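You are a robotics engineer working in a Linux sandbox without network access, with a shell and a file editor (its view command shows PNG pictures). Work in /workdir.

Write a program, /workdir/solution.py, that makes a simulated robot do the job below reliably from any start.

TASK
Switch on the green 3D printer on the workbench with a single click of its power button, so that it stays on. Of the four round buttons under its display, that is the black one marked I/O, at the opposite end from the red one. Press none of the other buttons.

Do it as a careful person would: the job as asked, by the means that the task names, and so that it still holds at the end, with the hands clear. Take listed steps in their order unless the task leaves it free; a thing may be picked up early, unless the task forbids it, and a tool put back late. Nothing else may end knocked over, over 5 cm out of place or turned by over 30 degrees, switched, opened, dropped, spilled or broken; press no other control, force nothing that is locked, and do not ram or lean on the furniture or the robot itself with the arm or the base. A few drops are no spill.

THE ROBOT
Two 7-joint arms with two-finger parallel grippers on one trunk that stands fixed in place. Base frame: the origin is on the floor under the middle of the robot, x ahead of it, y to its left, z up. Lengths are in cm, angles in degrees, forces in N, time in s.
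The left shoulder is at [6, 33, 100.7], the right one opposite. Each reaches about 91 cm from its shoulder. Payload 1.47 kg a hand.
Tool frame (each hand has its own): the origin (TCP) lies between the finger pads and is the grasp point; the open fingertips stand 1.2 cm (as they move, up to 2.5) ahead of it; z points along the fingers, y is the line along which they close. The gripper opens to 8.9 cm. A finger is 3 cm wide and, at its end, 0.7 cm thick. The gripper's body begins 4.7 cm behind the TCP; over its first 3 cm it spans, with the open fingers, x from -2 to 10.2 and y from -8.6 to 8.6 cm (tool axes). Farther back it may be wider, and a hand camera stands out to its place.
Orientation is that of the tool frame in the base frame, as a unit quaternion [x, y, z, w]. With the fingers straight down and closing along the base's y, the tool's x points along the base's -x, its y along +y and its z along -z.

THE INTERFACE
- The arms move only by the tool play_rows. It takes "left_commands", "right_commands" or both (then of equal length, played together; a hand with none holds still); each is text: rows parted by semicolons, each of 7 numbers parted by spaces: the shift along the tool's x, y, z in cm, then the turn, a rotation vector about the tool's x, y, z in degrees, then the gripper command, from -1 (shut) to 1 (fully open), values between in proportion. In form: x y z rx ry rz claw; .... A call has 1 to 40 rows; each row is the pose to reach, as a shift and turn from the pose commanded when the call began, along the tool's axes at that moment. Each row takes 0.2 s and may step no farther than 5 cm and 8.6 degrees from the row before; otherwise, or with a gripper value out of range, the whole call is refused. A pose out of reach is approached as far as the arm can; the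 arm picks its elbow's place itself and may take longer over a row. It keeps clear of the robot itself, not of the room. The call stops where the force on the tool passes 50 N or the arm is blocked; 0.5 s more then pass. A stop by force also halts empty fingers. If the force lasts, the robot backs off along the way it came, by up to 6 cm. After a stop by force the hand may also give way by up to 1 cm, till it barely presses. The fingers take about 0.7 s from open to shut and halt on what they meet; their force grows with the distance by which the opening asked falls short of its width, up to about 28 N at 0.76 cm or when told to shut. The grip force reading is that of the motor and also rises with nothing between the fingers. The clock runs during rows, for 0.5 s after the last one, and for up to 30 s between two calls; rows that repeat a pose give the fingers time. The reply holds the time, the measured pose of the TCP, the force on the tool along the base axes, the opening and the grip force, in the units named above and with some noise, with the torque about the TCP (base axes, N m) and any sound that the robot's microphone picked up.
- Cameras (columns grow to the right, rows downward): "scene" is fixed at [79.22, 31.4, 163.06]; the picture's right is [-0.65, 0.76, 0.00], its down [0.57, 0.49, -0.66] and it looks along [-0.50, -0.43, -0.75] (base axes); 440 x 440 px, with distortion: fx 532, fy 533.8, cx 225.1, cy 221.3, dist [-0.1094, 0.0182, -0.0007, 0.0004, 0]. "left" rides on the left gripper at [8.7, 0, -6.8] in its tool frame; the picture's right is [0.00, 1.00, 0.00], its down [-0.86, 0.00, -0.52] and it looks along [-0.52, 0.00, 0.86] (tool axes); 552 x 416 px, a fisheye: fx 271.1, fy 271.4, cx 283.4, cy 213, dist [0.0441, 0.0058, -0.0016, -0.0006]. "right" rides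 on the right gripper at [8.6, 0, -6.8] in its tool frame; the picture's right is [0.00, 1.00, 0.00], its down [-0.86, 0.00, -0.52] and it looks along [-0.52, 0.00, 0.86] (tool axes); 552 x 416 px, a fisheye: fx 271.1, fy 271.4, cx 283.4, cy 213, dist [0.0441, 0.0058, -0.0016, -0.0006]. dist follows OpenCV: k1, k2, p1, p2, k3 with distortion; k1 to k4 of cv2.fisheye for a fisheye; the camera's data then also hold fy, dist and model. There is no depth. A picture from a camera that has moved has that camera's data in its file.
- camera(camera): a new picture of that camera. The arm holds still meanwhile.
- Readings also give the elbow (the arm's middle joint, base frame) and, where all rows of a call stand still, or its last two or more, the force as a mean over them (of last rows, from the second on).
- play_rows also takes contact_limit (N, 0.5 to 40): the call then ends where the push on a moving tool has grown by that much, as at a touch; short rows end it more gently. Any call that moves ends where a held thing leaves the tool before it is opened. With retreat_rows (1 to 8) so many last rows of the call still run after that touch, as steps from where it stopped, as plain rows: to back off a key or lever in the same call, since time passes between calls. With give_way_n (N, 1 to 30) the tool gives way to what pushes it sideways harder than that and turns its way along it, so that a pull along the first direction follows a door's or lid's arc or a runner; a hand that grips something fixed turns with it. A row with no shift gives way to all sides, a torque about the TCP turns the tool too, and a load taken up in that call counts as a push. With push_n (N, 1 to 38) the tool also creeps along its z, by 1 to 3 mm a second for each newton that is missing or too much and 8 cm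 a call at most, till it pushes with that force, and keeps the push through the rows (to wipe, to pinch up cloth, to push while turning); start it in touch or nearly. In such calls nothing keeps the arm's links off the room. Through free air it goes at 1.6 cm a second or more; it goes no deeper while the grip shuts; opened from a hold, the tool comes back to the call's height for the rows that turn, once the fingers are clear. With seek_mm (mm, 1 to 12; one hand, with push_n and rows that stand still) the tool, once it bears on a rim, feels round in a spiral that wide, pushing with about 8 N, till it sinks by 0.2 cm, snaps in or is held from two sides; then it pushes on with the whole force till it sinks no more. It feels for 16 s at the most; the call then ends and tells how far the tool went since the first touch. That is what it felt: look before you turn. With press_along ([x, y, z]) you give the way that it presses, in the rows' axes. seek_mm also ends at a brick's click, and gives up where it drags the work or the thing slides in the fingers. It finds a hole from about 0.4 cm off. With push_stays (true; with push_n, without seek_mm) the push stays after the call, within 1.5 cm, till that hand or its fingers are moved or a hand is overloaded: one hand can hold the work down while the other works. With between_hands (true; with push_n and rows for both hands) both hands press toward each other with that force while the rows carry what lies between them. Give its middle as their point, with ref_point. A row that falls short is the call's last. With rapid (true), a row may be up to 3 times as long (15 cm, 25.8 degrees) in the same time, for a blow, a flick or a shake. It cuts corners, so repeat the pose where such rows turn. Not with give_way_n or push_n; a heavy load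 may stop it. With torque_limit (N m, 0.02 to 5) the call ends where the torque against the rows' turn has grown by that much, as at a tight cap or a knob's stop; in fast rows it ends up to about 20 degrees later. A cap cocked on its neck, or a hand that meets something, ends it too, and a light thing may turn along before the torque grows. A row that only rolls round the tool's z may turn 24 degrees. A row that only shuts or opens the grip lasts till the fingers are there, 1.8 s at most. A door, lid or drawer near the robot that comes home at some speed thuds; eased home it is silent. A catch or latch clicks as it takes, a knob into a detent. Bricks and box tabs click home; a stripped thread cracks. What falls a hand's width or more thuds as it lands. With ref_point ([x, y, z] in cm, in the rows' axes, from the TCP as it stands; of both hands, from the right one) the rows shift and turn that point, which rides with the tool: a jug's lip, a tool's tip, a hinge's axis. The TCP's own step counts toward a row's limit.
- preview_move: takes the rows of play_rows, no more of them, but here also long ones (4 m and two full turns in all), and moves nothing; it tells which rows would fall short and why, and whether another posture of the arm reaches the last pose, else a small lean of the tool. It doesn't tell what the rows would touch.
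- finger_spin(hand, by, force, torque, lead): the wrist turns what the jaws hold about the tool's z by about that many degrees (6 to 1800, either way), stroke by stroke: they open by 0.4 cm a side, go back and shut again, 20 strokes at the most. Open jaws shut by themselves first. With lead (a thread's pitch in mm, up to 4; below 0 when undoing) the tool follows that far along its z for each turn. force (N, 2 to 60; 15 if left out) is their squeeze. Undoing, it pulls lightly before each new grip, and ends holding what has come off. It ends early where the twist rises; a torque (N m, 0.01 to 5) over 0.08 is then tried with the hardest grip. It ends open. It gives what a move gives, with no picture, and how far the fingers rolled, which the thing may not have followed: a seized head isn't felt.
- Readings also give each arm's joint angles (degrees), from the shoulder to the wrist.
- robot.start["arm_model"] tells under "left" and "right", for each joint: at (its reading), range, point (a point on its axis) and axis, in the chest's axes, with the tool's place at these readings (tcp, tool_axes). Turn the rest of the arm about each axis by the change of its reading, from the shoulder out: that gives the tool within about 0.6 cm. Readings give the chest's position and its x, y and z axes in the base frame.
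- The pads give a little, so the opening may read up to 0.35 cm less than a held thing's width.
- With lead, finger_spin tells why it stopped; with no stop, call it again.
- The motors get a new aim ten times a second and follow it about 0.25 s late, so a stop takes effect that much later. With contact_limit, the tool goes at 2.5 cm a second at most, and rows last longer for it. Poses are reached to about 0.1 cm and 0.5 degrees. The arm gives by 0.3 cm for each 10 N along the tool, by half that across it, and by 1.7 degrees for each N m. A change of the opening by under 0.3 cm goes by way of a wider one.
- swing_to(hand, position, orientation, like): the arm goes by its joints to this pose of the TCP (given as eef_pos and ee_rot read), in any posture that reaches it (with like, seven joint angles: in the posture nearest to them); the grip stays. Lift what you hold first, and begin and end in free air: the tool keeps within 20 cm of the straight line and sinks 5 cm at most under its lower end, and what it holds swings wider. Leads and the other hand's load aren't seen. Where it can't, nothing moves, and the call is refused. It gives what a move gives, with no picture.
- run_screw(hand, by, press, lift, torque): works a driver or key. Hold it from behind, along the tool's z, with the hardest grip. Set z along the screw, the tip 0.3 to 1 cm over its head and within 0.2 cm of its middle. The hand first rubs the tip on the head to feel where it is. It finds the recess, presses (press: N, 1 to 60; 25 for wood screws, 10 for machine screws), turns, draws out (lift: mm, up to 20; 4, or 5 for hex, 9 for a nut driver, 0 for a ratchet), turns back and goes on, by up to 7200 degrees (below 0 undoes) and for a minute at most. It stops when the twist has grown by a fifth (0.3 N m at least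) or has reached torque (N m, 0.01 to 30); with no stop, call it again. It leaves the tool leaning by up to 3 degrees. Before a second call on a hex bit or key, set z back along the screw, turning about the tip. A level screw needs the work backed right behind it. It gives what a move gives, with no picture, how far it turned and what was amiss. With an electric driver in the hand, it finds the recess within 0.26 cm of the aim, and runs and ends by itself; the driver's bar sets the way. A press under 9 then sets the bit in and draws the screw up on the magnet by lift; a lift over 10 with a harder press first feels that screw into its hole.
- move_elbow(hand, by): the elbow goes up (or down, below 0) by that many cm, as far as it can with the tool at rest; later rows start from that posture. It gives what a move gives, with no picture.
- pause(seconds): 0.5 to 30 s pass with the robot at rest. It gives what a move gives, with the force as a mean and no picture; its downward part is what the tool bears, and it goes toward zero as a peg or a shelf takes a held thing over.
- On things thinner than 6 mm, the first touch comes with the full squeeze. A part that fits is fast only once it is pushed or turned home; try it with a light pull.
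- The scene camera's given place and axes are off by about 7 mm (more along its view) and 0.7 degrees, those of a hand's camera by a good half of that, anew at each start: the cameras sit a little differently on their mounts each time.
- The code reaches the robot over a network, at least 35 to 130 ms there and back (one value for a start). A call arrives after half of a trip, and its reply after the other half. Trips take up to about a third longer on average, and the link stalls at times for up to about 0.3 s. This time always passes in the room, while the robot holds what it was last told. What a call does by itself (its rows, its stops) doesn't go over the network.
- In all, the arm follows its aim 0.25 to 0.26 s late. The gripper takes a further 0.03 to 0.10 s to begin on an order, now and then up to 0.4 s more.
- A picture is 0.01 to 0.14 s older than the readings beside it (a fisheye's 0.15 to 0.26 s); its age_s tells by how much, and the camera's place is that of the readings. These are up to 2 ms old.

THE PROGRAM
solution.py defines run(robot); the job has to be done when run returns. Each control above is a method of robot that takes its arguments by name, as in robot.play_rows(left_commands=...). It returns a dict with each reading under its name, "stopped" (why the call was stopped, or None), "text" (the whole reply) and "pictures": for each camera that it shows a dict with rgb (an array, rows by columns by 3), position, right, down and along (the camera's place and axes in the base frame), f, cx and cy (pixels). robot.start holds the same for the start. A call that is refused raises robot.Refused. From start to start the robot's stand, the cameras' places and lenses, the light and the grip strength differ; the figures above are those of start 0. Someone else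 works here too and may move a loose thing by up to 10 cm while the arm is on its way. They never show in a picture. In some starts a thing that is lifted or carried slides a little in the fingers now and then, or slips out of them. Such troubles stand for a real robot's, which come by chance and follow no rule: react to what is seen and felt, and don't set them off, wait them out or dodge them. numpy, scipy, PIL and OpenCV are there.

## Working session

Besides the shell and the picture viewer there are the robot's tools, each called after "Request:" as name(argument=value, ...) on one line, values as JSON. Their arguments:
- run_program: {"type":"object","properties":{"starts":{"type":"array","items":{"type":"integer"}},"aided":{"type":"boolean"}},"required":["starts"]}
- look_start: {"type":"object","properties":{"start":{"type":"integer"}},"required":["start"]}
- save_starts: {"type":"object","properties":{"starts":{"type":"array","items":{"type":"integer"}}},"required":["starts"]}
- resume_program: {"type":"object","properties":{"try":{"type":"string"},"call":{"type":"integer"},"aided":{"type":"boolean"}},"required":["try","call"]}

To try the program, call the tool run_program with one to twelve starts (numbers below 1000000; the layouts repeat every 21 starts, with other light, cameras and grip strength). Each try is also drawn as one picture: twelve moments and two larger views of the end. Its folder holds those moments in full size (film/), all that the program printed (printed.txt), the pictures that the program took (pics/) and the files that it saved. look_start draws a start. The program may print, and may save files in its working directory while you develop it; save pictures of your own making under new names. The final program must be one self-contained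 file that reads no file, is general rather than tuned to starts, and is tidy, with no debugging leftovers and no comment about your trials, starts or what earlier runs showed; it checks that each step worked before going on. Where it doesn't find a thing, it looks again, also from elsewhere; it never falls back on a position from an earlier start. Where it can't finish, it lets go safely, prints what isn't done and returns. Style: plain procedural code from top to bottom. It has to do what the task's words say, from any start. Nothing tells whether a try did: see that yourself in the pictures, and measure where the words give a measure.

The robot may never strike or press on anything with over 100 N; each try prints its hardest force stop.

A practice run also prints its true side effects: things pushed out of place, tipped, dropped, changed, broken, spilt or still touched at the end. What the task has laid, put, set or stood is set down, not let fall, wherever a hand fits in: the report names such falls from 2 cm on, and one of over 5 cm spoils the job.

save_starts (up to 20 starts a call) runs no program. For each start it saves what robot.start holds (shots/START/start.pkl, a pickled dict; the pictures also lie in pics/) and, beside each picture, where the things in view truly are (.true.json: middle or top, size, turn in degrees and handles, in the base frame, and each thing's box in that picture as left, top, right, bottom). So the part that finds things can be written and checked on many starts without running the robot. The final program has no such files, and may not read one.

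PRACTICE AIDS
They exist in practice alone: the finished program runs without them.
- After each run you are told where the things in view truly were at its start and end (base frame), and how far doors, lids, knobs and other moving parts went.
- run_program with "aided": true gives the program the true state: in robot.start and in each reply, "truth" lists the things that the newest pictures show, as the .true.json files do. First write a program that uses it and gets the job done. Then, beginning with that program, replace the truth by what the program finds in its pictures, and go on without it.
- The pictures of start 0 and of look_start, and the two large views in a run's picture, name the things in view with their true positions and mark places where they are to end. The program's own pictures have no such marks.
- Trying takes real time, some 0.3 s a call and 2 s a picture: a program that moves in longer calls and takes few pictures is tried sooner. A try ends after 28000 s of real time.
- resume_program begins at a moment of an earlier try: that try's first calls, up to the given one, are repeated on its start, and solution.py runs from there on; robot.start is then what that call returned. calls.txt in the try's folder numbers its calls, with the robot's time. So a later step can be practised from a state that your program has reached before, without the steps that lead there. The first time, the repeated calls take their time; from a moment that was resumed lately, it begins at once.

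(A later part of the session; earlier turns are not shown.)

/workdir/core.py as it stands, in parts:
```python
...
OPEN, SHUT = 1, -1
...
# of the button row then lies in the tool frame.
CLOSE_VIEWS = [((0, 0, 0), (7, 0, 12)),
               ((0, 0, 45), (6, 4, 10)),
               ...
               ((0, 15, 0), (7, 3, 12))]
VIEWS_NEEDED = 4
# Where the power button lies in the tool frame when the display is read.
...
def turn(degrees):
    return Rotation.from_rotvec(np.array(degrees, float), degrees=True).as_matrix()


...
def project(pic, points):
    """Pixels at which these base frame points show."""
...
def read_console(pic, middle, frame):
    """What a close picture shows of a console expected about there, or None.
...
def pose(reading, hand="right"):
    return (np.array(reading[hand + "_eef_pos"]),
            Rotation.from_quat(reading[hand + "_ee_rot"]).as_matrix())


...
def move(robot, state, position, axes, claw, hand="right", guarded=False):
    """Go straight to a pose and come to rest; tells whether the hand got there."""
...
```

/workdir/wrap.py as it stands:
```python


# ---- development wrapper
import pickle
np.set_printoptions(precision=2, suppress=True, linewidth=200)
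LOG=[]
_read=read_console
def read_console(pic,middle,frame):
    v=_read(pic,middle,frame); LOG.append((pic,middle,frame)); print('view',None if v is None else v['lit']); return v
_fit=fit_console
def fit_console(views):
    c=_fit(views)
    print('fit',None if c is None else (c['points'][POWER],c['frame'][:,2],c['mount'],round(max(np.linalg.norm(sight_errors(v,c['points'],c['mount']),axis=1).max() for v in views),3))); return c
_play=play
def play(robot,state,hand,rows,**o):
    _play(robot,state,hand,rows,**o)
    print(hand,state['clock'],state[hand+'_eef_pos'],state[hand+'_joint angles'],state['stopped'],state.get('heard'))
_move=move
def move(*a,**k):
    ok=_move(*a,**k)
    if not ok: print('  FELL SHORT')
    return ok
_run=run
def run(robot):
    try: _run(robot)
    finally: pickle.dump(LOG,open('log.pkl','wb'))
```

Request:
run_program(starts=[0,11,17])

```text
start 0: the program ran to its end; ended at 32 s after 17 calls; force stops 0; side effects: none; picture: runs/007_start0/film.png
truly, at the start (base frame, cm): filament printer power button middle [63.0, -1.8, 97.5], slid to -0.0 (shut 0.0, open 0.2); filament printer stop button middle [63.7, -11.6, 97.5], slid to -0.0 (shut 0.0, open 0.2); filament printer purge button middle [63.5, -8.4, 97.5], slid to -0.0 (shut 0.0, open 0.2); filament printer print button middle [63.3, -5.1, 97.5], slid to -0.0 (shut 0.0, open 0.2)
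truly, at the end (base frame, cm): filament printer power button middle [63.0, -1.8, 97.5], slid to -0.0 (shut 0.0, open 0.2); filament printer print button middle [63.3, -5.1, 97.5], slid to -0.0 (shut 0.0, open 0.2); filament printer purge button middle [63.5, -8.4, 97.5], slid to -0.0 (shut 0.0, open 0.2); filament printer stop button middle [63.7, -11.6, 97.5], slid to -0.0 (shut 0.0, open 0.2); filament printer middle [86.7, 11.2, 125.2], turned -86.0 degrees; build plate middle [91.7, 14.7, 102.8], turned -86.0 degrees; print bed middle [92.5, 14.1, 101.7], slid to 0.0 (shut 0.0, open 20.0)
truly, parts that move: filament printer power button slides from 0 (shut) to 2 (open) mm: -0 at the start, -0 to -0 on the way, -0 at the end; filament printer stop button slides from 0 (shut) to 2 (open) mm: -0 at the start, -0 to -0 on the way, -0 at the end; filament printer purge button slides from 0 (shut) to 2 (open) mm: -0 at the start, -0 to -0 on the way, -0 at the end; filament printer print button slides from 0 (shut) to 2 (open) mm: -0 at the start, -0 to -0 on the way, -0 at the end; print bed slides from 0 (shut) to 200 (open) mm: 0 at the start, 0 to 0 on the way, 0 at the end
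left 2.2 [36.75, 22.52, 125.54] [49.6, -19.7, -20.7, 85.7, -7.4, 112.6, -152.8] None None
right 6.5 [62.69, -6.43, 111.68] [64.6, 9.7, -39.2, 94.5, -7.9, 49.6, -152.6] None None
view False
right 9.7 [59.5, -13.72, 107.24] [64.0, -4.7, -40.5, 114.9, -19.4, 40.4, -104.7] None None
view False
right 13.4 [61.08, -0.79, 108.66] [56.7, 29.0, -35.8, 66.6, 10.0, 77.9, -170.3] None None
view False
right 15.9 [62.18, -12.5, 108.56] [66.6, -1.9, -43.7, 114.3, -24.7, 32.1, -144.4] None None
view False
fit (array([63.04, -1.75, 97.35]), array([ 0.57,  0.03, -0.82]), array([ 0.01, -0.11,  0.84, -0.32,  0.23,  0.03]), np.float64(0.035))
right 18.4 [60.62, -1.8, 107.86] [73.8, 10.3, -42.9, 101.9, -15.1, 40.8, -141.5] None None
view False
right 21.8 [59.8, -2.06, 102.1] [73.3, 11.0, -42.2, 110.5, -17.8, 31.9, -137.8] None None
right 23.5 [60.88, -1.84, 100.58] [70.8, 14.4, -40.7, 109.2, -14.5, 30.3, -140.0] None None
right 28.6 [59.63, -1.93, 102.29] [72.3, 10.7, -40.9, 109.9, -18.2, 33.1, -137.6] None click
right 31.9 [60.79, -1.73, 107.88] [69.9, 10.1, -39.0, 101.3, -14.7, 41.1, -142.7] None None
view True
The power button was pressed and the display is lit: the printer is on.

start 11: the program ran to its end; ended at 33 s after 17 calls; force stops 0; side effects: none; picture: runs/007_start11/film.png
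truly, at the start (base frame, cm): filament printer power button middle [68.0, -6.8, 97.5], slid to -0.0 (shut 0.0, open 0.2); filament printer print button middle [68.3, -10.1, 97.5], slid to -0.0 (shut 0.0, open 0.2); filament printer purge button middle [68.5, -13.3, 97.5], slid to -0.0 (shut 0.0, open 0.2); filament printer stop button middle [68.7, -16.6, 97.5], slid to -0.0 (shut 0.0, open 0.2)
truly, at the end (base frame, cm): filament printer power button middle [68.0, -6.8, 97.5], slid to -0.0 (shut 0.0, open 0.2); filament printer print button middle [68.3, -10.1, 97.5], slid to -0.0 (shut 0.0, open 0.2); filament printer purge button middle [68.5, -13.3, 97.5], slid to -0.0 (shut 0.0, open 0.2); filament printer stop button middle [68.7, -16.6, 97.5], slid to -0.0 (shut 0.0, open 0.2); filament printer middle [91.7, 6.2, 125.2], turned -86.0 degrees; build plate middle [96.7, 9.8, 102.8], turned -86.0 degrees; print bed middle [97.5, 9.1, 101.7], slid to 0.0 (shut 0.0, open 20.0)
truly, parts that move: filament printer power button slides from 0 (shut) to 2 (open) mm: -0 at the start, -0 to -0 on the way, -0 at the end; filament printer print button slides from 0 (shut) to 2 (open) mm: -0 at the start, -0 to -0 on the way, -0 at the end; filament printer purge button slides from 0 (shut) to 2 (open) mm: -0 at the start, -0 to -0 on the way, -0 at the end; filament printer stop button slides from 0 (shut) to 2 (open) mm: -0 at the start, -0 to -0 on the way, -0 at the end; print bed slides from 0 (shut) to 200 (open) mm: 0 at the start, 0 to 0 on the way, 0 at the end
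left 2.2 [38.35, 17.04, 116.47] [35.2, -19.7, -6.7, 103.9, -2.3, 95.7, -151.4] None None
right 6.9 [67.99, -11.84, 111.01] [56.7, 16.2, -41.4, 89.3, 3.6, 48.3, -166.2] None None
view False
right 10.0 [64.79, -19.12, 106.34] [61.4, 4.3, -48.0, 109.7, -3.2, 36.9, -122.8] None None
view False
right 13.7 [66.38, -6.58, 108.01] [41.8, 31.6, -25.8, 61.4, 7.8, 77.5, -175.2] None None
view False
right 16.2 [67.42, -17.86, 107.82] [46.9, 5.6, -32.8, 109.5, -8.7, 27.8, -162.2] None None
view False
fit (array([67.97, -6.92, 97.65]), array([ 0.55,  0.04, -0.84]), array([-0.01,  0.24, -0.7 , -0.26,  0.12,  0.25]), np.float64(0.026))
right 18.8 [65.9, -7.17, 108.07] [54.8, 13.6, -31.8, 96.4, -7.6, 41.1, -153.7] None None
view False
right 22.1 [64.82, -6.91, 102.54] [55.0, 13.9, -31.0, 104.8, -9.4, 32.8, -150.4] None None
right 23.9 [65.87, -7.19, 100.99] [53.3, 16.4, -30.3, 104.3, -7.8, 30.9, -151.2] None None
right 29.4 [64.77, -7.32, 102.45] [54.0, 13.3, -30.2, 105.5, -10.4, 32.7, -149.5] None click
right 32.8 [65.98, -6.88, 108.19] [51.8, 13.7, -28.4, 95.5, -8.0, 41.8, -153.2] None None
view True
The power button was pressed and the display is lit: the printer is on.

start 17: the program ran to its end; ended at 35 s after 20 calls; force stops 0; side effects: none; picture: runs/007_start17/film.png
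truly, at the start (base frame, cm): filament printer power button middle [68.0, -6.8, 97.5], slid to -0.0 (shut 0.0, open 0.2); filament printer stop button middle [68.7, -16.6, 97.5], slid to -0.0 (shut 0.0, open 0.2); filament printer purge button middle [68.5, -13.4, 97.5], slid to -0.0 (shut 0.0, open 0.2); filament printer print button middle [68.3, -10.1, 97.5], slid to -0.0 (shut 0.0, open 0.2)
truly, at the end (base frame, cm): filament printer power button middle [68.0, -6.8, 97.5], slid to -0.0 (shut 0.0, open 0.2); filament printer print button middle [68.3, -10.1, 97.5], slid to -0.0 (shut 0.0, open 0.2); filament printer purge button middle [68.5, -13.4, 97.5], slid to -0.0 (shut 0.0, open 0.2); filament printer stop button middle [68.7, -16.6, 97.5], slid to -0.0 (shut 0.0, open 0.2); filament printer middle [91.7, 6.2, 125.2], turned -86.0 degrees; build plate middle [96.7, 9.7, 102.8], turned -86.0 degrees; print bed middle [97.5, 9.1, 101.7], slid to 0.0 (shut 0.0, open 20.0)
truly, parts that move: filament printer power button slides from 0 (shut) to 2 (open) mm: -0 at the start, -0 to -0 on the way, -0 at the end; filament printer stop button slides from 0 (shut) to 2 (open) mm: -0 at the start, -0 to -0 on the way, -0 at the end; filament printer purge button slides from 0 (shut) to 2 (open) mm: -0 at the start, -0 to -0 on the way, -0 at the end; filament printer print button slides from 0 (shut) to 2 (open) mm: -0 at the start, -0 to -0 on the way, -0 at the end; print bed slides from 0 (shut) to 200 (open) mm: 0 at the start, 0 to 0 on the way, 0 at the end
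right 2.2 [37.94, -27.45, 121.49] [65.3, -43.8, -26.3, 109.7, -27.4, 97.3, -153.1] None None
left 4.3 [37.64, 17.0, 121.01] [39.4, -17.5, -9.3, 93.8, -2.9, 103.5, -150.1] None None
right 9.3 [68.69, -11.9, 110.21] [66.0, 21.6, -55.1, 88.9, 15.2, 48.1, -175.1] None None
view False
right 12.6 [65.43, -19.25, 105.49] [79.3, 10.7, -68.8, 109.7, 10.4, 35.6, -133.7] None None
view False
right 16.3 [66.92, -6.42, 107.02] [37.5, 32.1, -19.2, 61.1, 4.6, 76.5, -175.4] None None
view False
right 18.9 [68.22, -17.99, 107.02] [38.6, 7.0, -25.1, 108.8, -6.4, 26.6, -165.7] None None
view False
fit (array([68.08, -6.84, 97.4 ]), array([ 0.55,  0.04, -0.83]), array([ 0.1 , -0.05, -0.54, -0.38,  0.09,  0.  ]), np.float64(0.041))
right 21.4 [65.94, -6.97, 108.04] [45.0, 12.6, -20.6, 96.4, -11.6, 41.0, -151.5] None None
view False
right 24.9 [64.92, -7.01, 102.35] [48.4, 13.1, -23.8, 105.3, -13.7, 32.2, -147.6] None None
right 26.8 [65.88, -7.04, 100.47] [46.5, 15.7, -22.9, 105.0, -11.5, 29.6, -149.4] None None
right 31.8 [64.63, -7.15, 102.3] [47.2, 12.4, -22.6, 106.1, -13.5, 31.8, -148.1] None click
right 35.1 [65.88, -7.06, 107.94] [45.5, 12.6, -21.2, 96.5, -11.2, 41.2, -151.7] None None
view True
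The power button was pressed and the display is lit: the printer is on.
```

View /workdir/runs/007_start17/film.png

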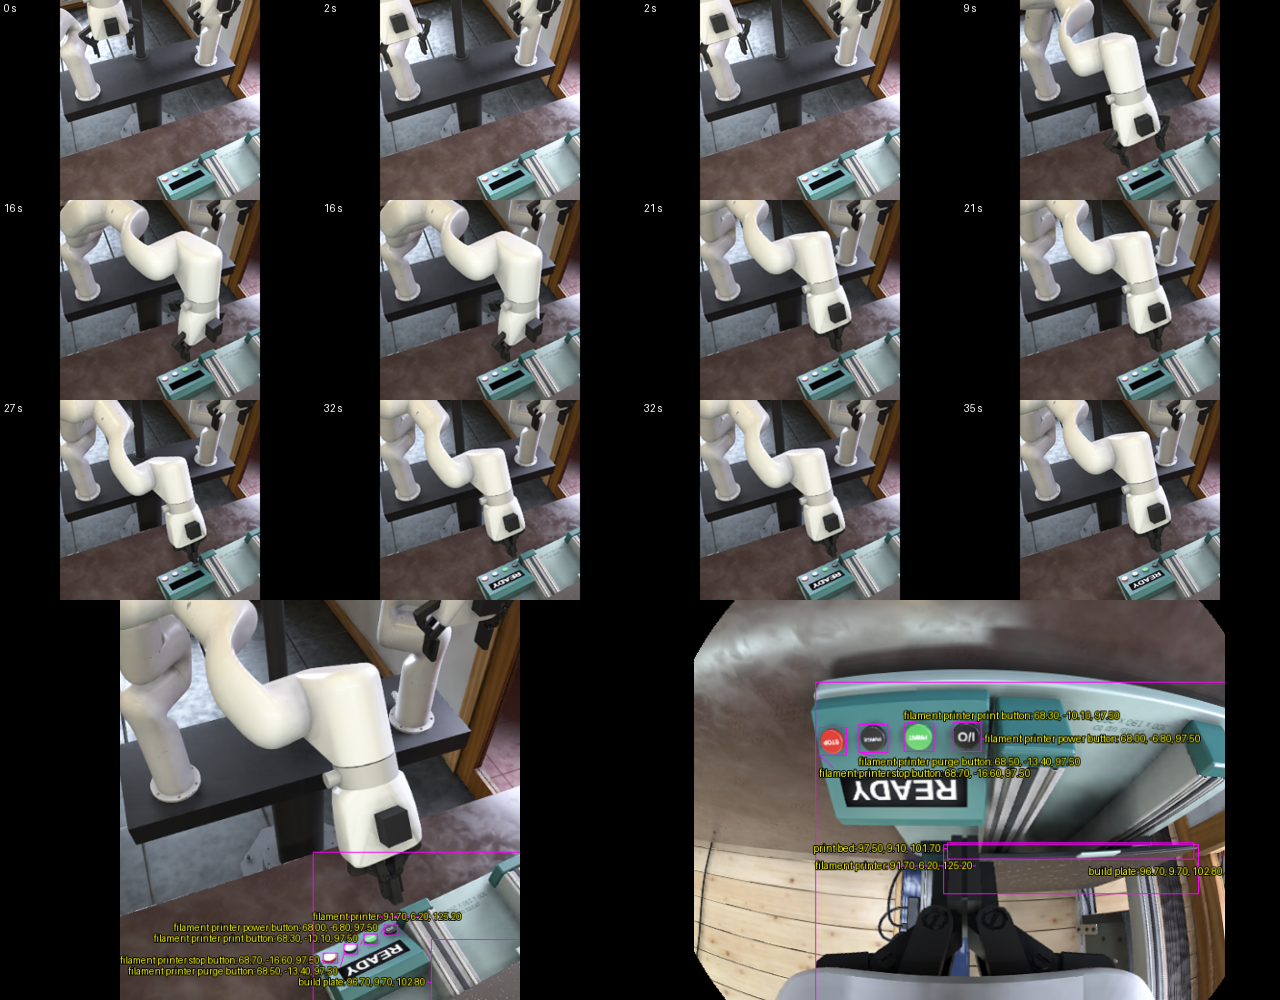

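```bash
cd /workdir; cat > show.py <<'E'
import sys,pickle,glob
from core import *
rows=[]
for d in sys.argv[1:]:
    L=pickle.load(open(d+'/log.pkl','rb')); ims=[]
    for pic,m,f in L[-6:]:
        v=read_console(pic,m,f); im=cv2.resize(pic['rgb'],None,fx=2,fy=2)
        if v is not None:
            for p in project(pic,v['origin']+v['rays']*20): cv2.drawMarker(im,tuple((p*2+.5).round().astype(int)),(255,0,255),0,14,2)
        c=project(pic,(m-2*f[:,0])[None])[0]*2
        ims.append(cv2.resize(cv2.getRectSubPix(im,(600,480),tuple(map(float,c))),(300,240),interpolation=cv2.INTER_AREA))
    while len(ims)<6: ims.append(ims[0]*0)
    r=np.hstack(ims); cv2.putText(r,d.split('_')[-1],(3,15),0,.55,(255,255,0),2); rows.append(r)
cv2.imwrite('pics/a.png',np.vstack(rows)[...,::-1])
E
python show.py runs/007_*
```

```text
(no output)
```

View /workdir/pics/a.png

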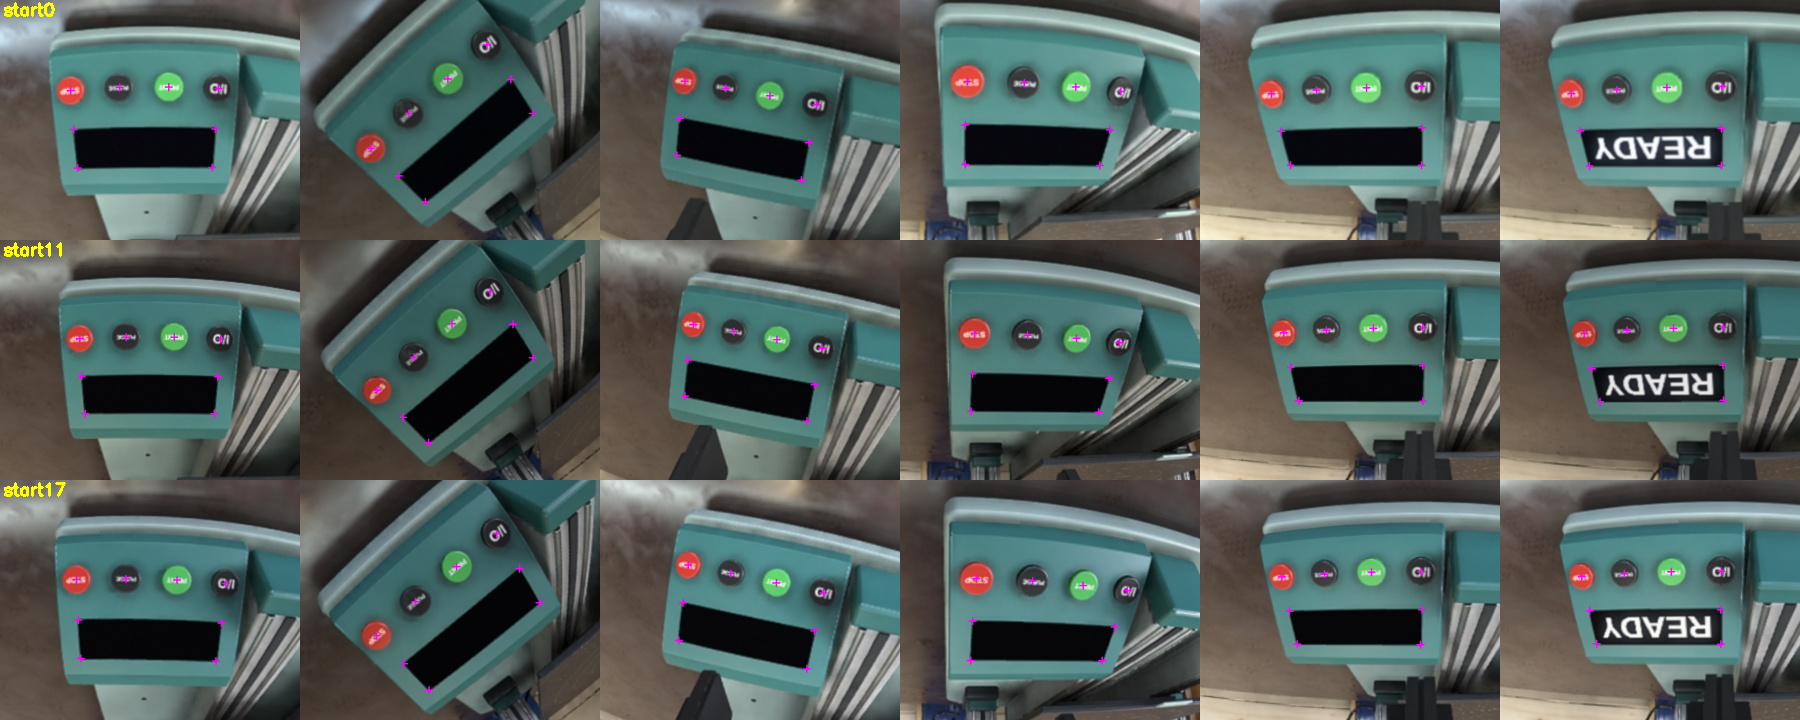

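```bash
cd /workdir; python - <<'E'
s=open('core.py').read()
a=s.index("CLOSE_VIEWS = "); b=s.index("VIEWS_NEEDED")
s=s[:a]+"""CLOSE_VIEWS = [((0, -4, 15), (7, 1, 12)),
               ((0, 0, 55), (5, 3, 11)),
               ((0, 12, 12), (2, -4, 11)),
               ((0, -10, 0), (6, 5, 10)),
               ((0, 8, 40), (6, -2, 11)),
               ((0, 0, 5), (2, 2, 11)),
               ((0, 12, 20), (7, 4, 13))]
"""+s[b:]
open('core.py','w').write(s)
E
cat core.py wrap.py > solution.py; cat >> solution.py <<'E'
_play2=play
def play(robot,state,hand,rows,**o):
    if 'retreat_rows' in o and robot.start['right_eef_pos'][2]>120:
        _play2(robot,state,hand,rows[:-4],contact_limit=o['contact_limit'])
        print([l for l in state['text'].split('\n') if not l.startswith(('left','chest'))])
        robot.camera(camera='right'); robot.camera(camera='scene')
        print(robot.pause(seconds=.5)['right_mean force'])
        _play2(robot,state,hand,[[0,0,-z,0,0,0,-1] for z in (1,2,3)])
    else:
        _play2(robot,state,hand,rows,**o)
        if 'retreat_rows' in o: print([l for l in state['text'].split('\n') if not l.startswith(('left','chest'))])
_run2=run
def run(robot):
    _run2(robot)
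    st=dict(robot.pause(seconds=.5)); h,f=pose(robot.start)
    for p in ([52,-22,112],[52,-8,118]):
        move(robot,st,np.array(p,float),turn((0,0,15))@turn((0,-60,0))@f,OPEN); robot.camera(camera='right')
E
```

```text
(no output)
```

Request:
run_program(starts=[6,3], aided=true)

```text
start 6: the program ran to its end; ended at 40 s after 26 calls; force stops 0; side effects: none; picture: runs/008_start6/film.png
truly, at the start (base frame, cm): filament printer power button middle [63.0, -1.8, 97.5], slid to -0.0 (shut 0.0, open 0.2); filament printer print button middle [63.3, -5.1, 97.5], slid to -0.0 (shut 0.0, open 0.2); filament printer stop button middle [63.7, -11.6, 97.5], slid to -0.0 (shut 0.0, open 0.2); filament printer purge button middle [63.5, -8.4, 97.5], slid to -0.0 (shut 0.0, open 0.2)
truly, at the end (base frame, cm): filament printer power button middle [63.0, -1.8, 97.5], slid to -0.0 (shut 0.0, open 0.2); filament printer purge button middle [63.5, -8.4, 97.5], slid to -0.0 (shut 0.0, open 0.2); filament printer print button middle [63.3, -5.1, 97.5], slid to -0.0 (shut 0.0, open 0.2); filament printer stop button middle [63.7, -11.6, 97.5], slid to -0.0 (shut 0.0, open 0.2); filament printer middle [86.7, 11.2, 125.2], turned -86.0 degrees
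truly, parts that move: filament printer power button slides from 0 (shut) to 2 (open) mm: -0 at the start, -0 to 1.5 on the way, -0 at the end; filament printer print button slides from 0 (shut) to 2 (open) mm: -0 at the start, -0 to -0 on the way, -0 at the end; filament printer stop button slides from 0 (shut) to 2 (open) mm: -0 at the start, -0 to -0 on the way, -0 at the end; filament printer purge button slides from 0 (shut) to 2 (open) mm: -0 at the start, -0 to -0 on the way, -0 at the end; print bed slides from 0 (shut) to 200 (open) mm: 0 at the start, 0 to 0 on the way, 0 at the end
left 2.0 [36.31, 22.17, 120.1] [49.0, -26.0, -19.2, 100.8, -8.5, 103.7, -150.4] None None
right 6.5 [62.76, -9.64, 110.88] [70.2, 4.3, -46.0, 103.4, -13.7, 41.8, -136.7] None None
view False
right 9.7 [59.46, -13.06, 106.93] [69.0, -4.4, -44.9, 114.9, -19.8, 39.9, -94.0] None None
view False
right 12.8 [62.94, -3.63, 108.65] [61.7, 23.1, -42.1, 79.4, 10.8, 64.7, -151.2] None None
view False
right 15.3 [62.46, -12.04, 108.74] [71.1, -2.2, -48.1, 115.3, -28.3, 29.2, -141.5] None None
view False
fit (array([63.05, -1.82, 97.24]), array([ 0.56,  0.03, -0.83]), array([ 0.02, -0.04,  0.13,  0.01,  0.02, -0.2 ]), np.float64(0.041))
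right 17.9 [60.85, -1.87, 107.78] [76.5, 11.9, -46.6, 100.7, -11.4, 41.8, -144.9] None None
view False
right 21.3 [59.79, -1.99, 102.07] [76.7, 12.2, -45.9, 109.6, -14.4, 33.0, -139.9] None None
right 23.1 [60.91, -2.0, 100.32] [73.8, 15.4, -44.3, 109.2, -11.3, 30.4, -142.0] None None
right 26.6 [61.55, -1.83, 99.48] [72.1, 17.2, -43.0, 108.6, -9.7, 29.2, -143.0] stopped in row 15 (right hand): the force on the tool changed by as much as was asked; the commanded pose now lies on the row's line, as far along as the tool got click
['clock: 26.6', 'right_eef_pos: [61.55, -1.83, 99.48]', 'right_ee_rot: [-0.031, 0.956, 0.006, 0.291]', 'right_force: [-1.5, 0.1, 1.7]', 'right_wrist_torque: [-0.01, 0.0, 0.0]', 'right_grip_width: 0.01', 'right_grip_force: 17.5', 'right_joint angles: [72.1, 17.2, -43.0, 108.6, -9.7, 29.2, -143.0]', 'right_elbow: [13.55, -22.51, 127.63]', "right joints allow a turn about the tool's z of: [360.0, -40.0]", 'heard: click', "stopped in row 15 (right hand): the force on the tool changed by as much as was asked; the commanded pose now lies on the row's line, as far along as the tool got"]
[-1.51, -0.38, 1.67]
right 29.0 [59.78, -1.97, 101.81] [75.6, 12.1, -44.7, 109.8, -14.9, 32.7, -139.5] None None
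right 32.5 [60.89, -1.91, 107.86] [73.5, 11.1, -43.1, 100.9, -13.5, 41.6, -143.1] None None
view True
The power button was pressed and the display is lit: the printer is on.
right 37.5 [52.1, -21.98, 112.01] [54.4, -41.5, -42.0, 144.7, -75.5, 17.4, -126.2] None None
right 40.3 [51.95, -7.9, 118.01] [63.6, -27.2, -28.0, 129.5, -66.7, 29.0, -115.9] None None

start 3: the program ran to its end; ended at 38 s after 22 calls; force stops 0; side effects: none; picture: runs/008_start3/film.png
truly, at the start (base frame, cm): filament printer power button middle [63.0, -1.8, 97.5], slid to -0.0 (shut 0.0, open 0.2); filament printer stop button middle [63.7, -11.6, 97.5], slid to -0.0 (shut 0.0, open 0.2); filament printer purge button middle [63.5, -8.3, 97.5], slid to -0.0 (shut 0.0, open 0.2); filament printer print button middle [63.3, -5.1, 97.5], slid to -0.0 (shut 0.0, open 0.2)
truly, at the end (base frame, cm): filament printer power button middle [63.0, -1.8, 97.5], slid to -0.0 (shut 0.0, open 0.2); filament printer purge button middle [63.5, -8.3, 97.5], slid to -0.0 (shut 0.0, open 0.2); filament printer print button middle [63.3, -5.1, 97.5], slid to -0.0 (shut 0.0, open 0.2); filament printer stop button middle [63.7, -11.6, 97.5], slid to -0.0 (shut 0.0, open 0.2); filament printer middle [86.7, 11.2, 125.2], turned -86.0 degrees
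truly, parts that move: filament printer power button slides from 0 (shut) to 2 (open) mm: -0 at the start, -0 to -0 on the way, -0 at the end; filament printer stop button slides from 0 (shut) to 2 (open) mm: -0 at the start, -0 to -0 on the way, -0 at the end; filament printer purge button slides from 0 (shut) to 2 (open) mm: -0 at the start, -0 to -0 on the way, -0 at the end; filament printer print button slides from 0 (shut) to 2 (open) mm: -0 at the start, -0 to -0 on the way, -0 at the end; print bed slides from 0 (shut) to 200 (open) mm: 0 at the start, 0 to 0 on the way, 0 at the end
left 2.0 [36.32, 22.31, 115.26] [42.4, -28.9, -15.4, 112.2, -7.4, 95.8, -152.0] None None
right 6.0 [60.93, -9.17, 111.62] [59.8, 0.4, -32.5, 105.0, -20.0, 44.2, -130.2] None None
view False
right 9.1 [57.36, -12.53, 107.78] [56.8, -7.4, -30.4, 116.8, -22.6, 42.5, -89.0] None None
view False
right 12.3 [61.21, -3.15, 109.38] [56.6, 18.3, -31.8, 81.6, 3.0, 64.9, -144.5] None None
view False
right 14.8 [60.56, -11.64, 109.61] [59.4, -5.4, -34.1, 116.7, -32.1, 32.5, -136.6] None None
view False
fit (array([63.17, -1.79, 97.35]), array([ 0.56,  0.04, -0.83]), array([ 0.24,  0.17, -0.32, -0.19, -0.15,  0.16]), np.float64(0.041))
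right 17.2 [60.78, -1.82, 107.54] [61.1, 9.4, -29.2, 101.2, -17.9, 41.8, -140.3] None None
view False
right 20.6 [59.93, -2.19, 102.33] [60.9, 9.5, -29.1, 109.7, -21.6, 33.3, -135.5] None None
right 22.4 [61.05, -1.9, 100.37] [62.6, 13.5, -32.1, 108.7, -18.0, 30.9, -137.7] None None
right 27.3 [59.79, -1.9, 102.53] [63.5, 9.9, -31.5, 109.0, -20.5, 34.3, -136.2] None click
['clock: 27.3', 'right_eef_pos: [59.79, -1.9, 102.53]', 'right_ee_rot: [-0.034, 0.955, 0.007, 0.293]', 'right_force: [0.6, -0.3, 0.4]', 'right_wrist_torque: [0.01, 0.03, 0.01]', 'right_grip_width: 0.0', 'right_grip_force: 18.4', 'right_joint angles: [63.5, 9.9, -31.5, 109.0, -20.5, 34.3, -136.2]', 'right_elbow: [12.56, -25.79, 128.77]', "right joints allow a turn about the tool's z of: [360.0, -40.0]", 'a touch in row 15; it went on from row 22', 'heard: click']
right 30.6 [60.74, -1.96, 107.9] [61.9, 8.9, -30.2, 101.7, -17.8, 41.3, -140.4] None None
view True
The power button was pressed and the display is lit: the printer is on.
right 35.5 [52.07, -21.98, 111.99] [44.7, -37.1, -35.1, 145.9, -67.1, 11.3, -130.9] None None
right 38.3 [52.05, -7.97, 117.89] [50.5, -24.9, -18.4, 130.6, -60.2, 23.3, -119.5] None None
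```

```bash
cd /workdir; python -c "
import cv2,numpy as np,glob
f=sorted(glob.glob('runs/008_start6/pics/*right.png')); print(f)
ims=[cv2.imread(x) for x in [f[-4],f[-2],f[-1]]]
s=cv2.resize(cv2.imread(sorted(glob.glob('runs/008_start6/pics/*scene.png'))[-1])[200:,:319],(552,416))
cv2.imwrite('pics/a.png',cv2.resize(np.vstack([np.hstack([ims[0],s]),np.hstack(ims[1:])]),None,fx=1.5,fy=1.5))
"
```

```text
['runs/008_start6/pics/000_right.png', 'runs/008_start6/pics/004_right.png', 'runs/008_start6/pics/006_right.png', 'runs/008_start6/pics/009_right.png', 'runs/008_start6/pics/011_right.png', 'runs/008_start6/pics/014_right.png', 'runs/008_start6/pics/019_right.png', 'runs/008_start6/pics/026_right.png', 'runs/008_start6/pics/029_right.png', 'runs/008_start6/pics/032_right.png']
```

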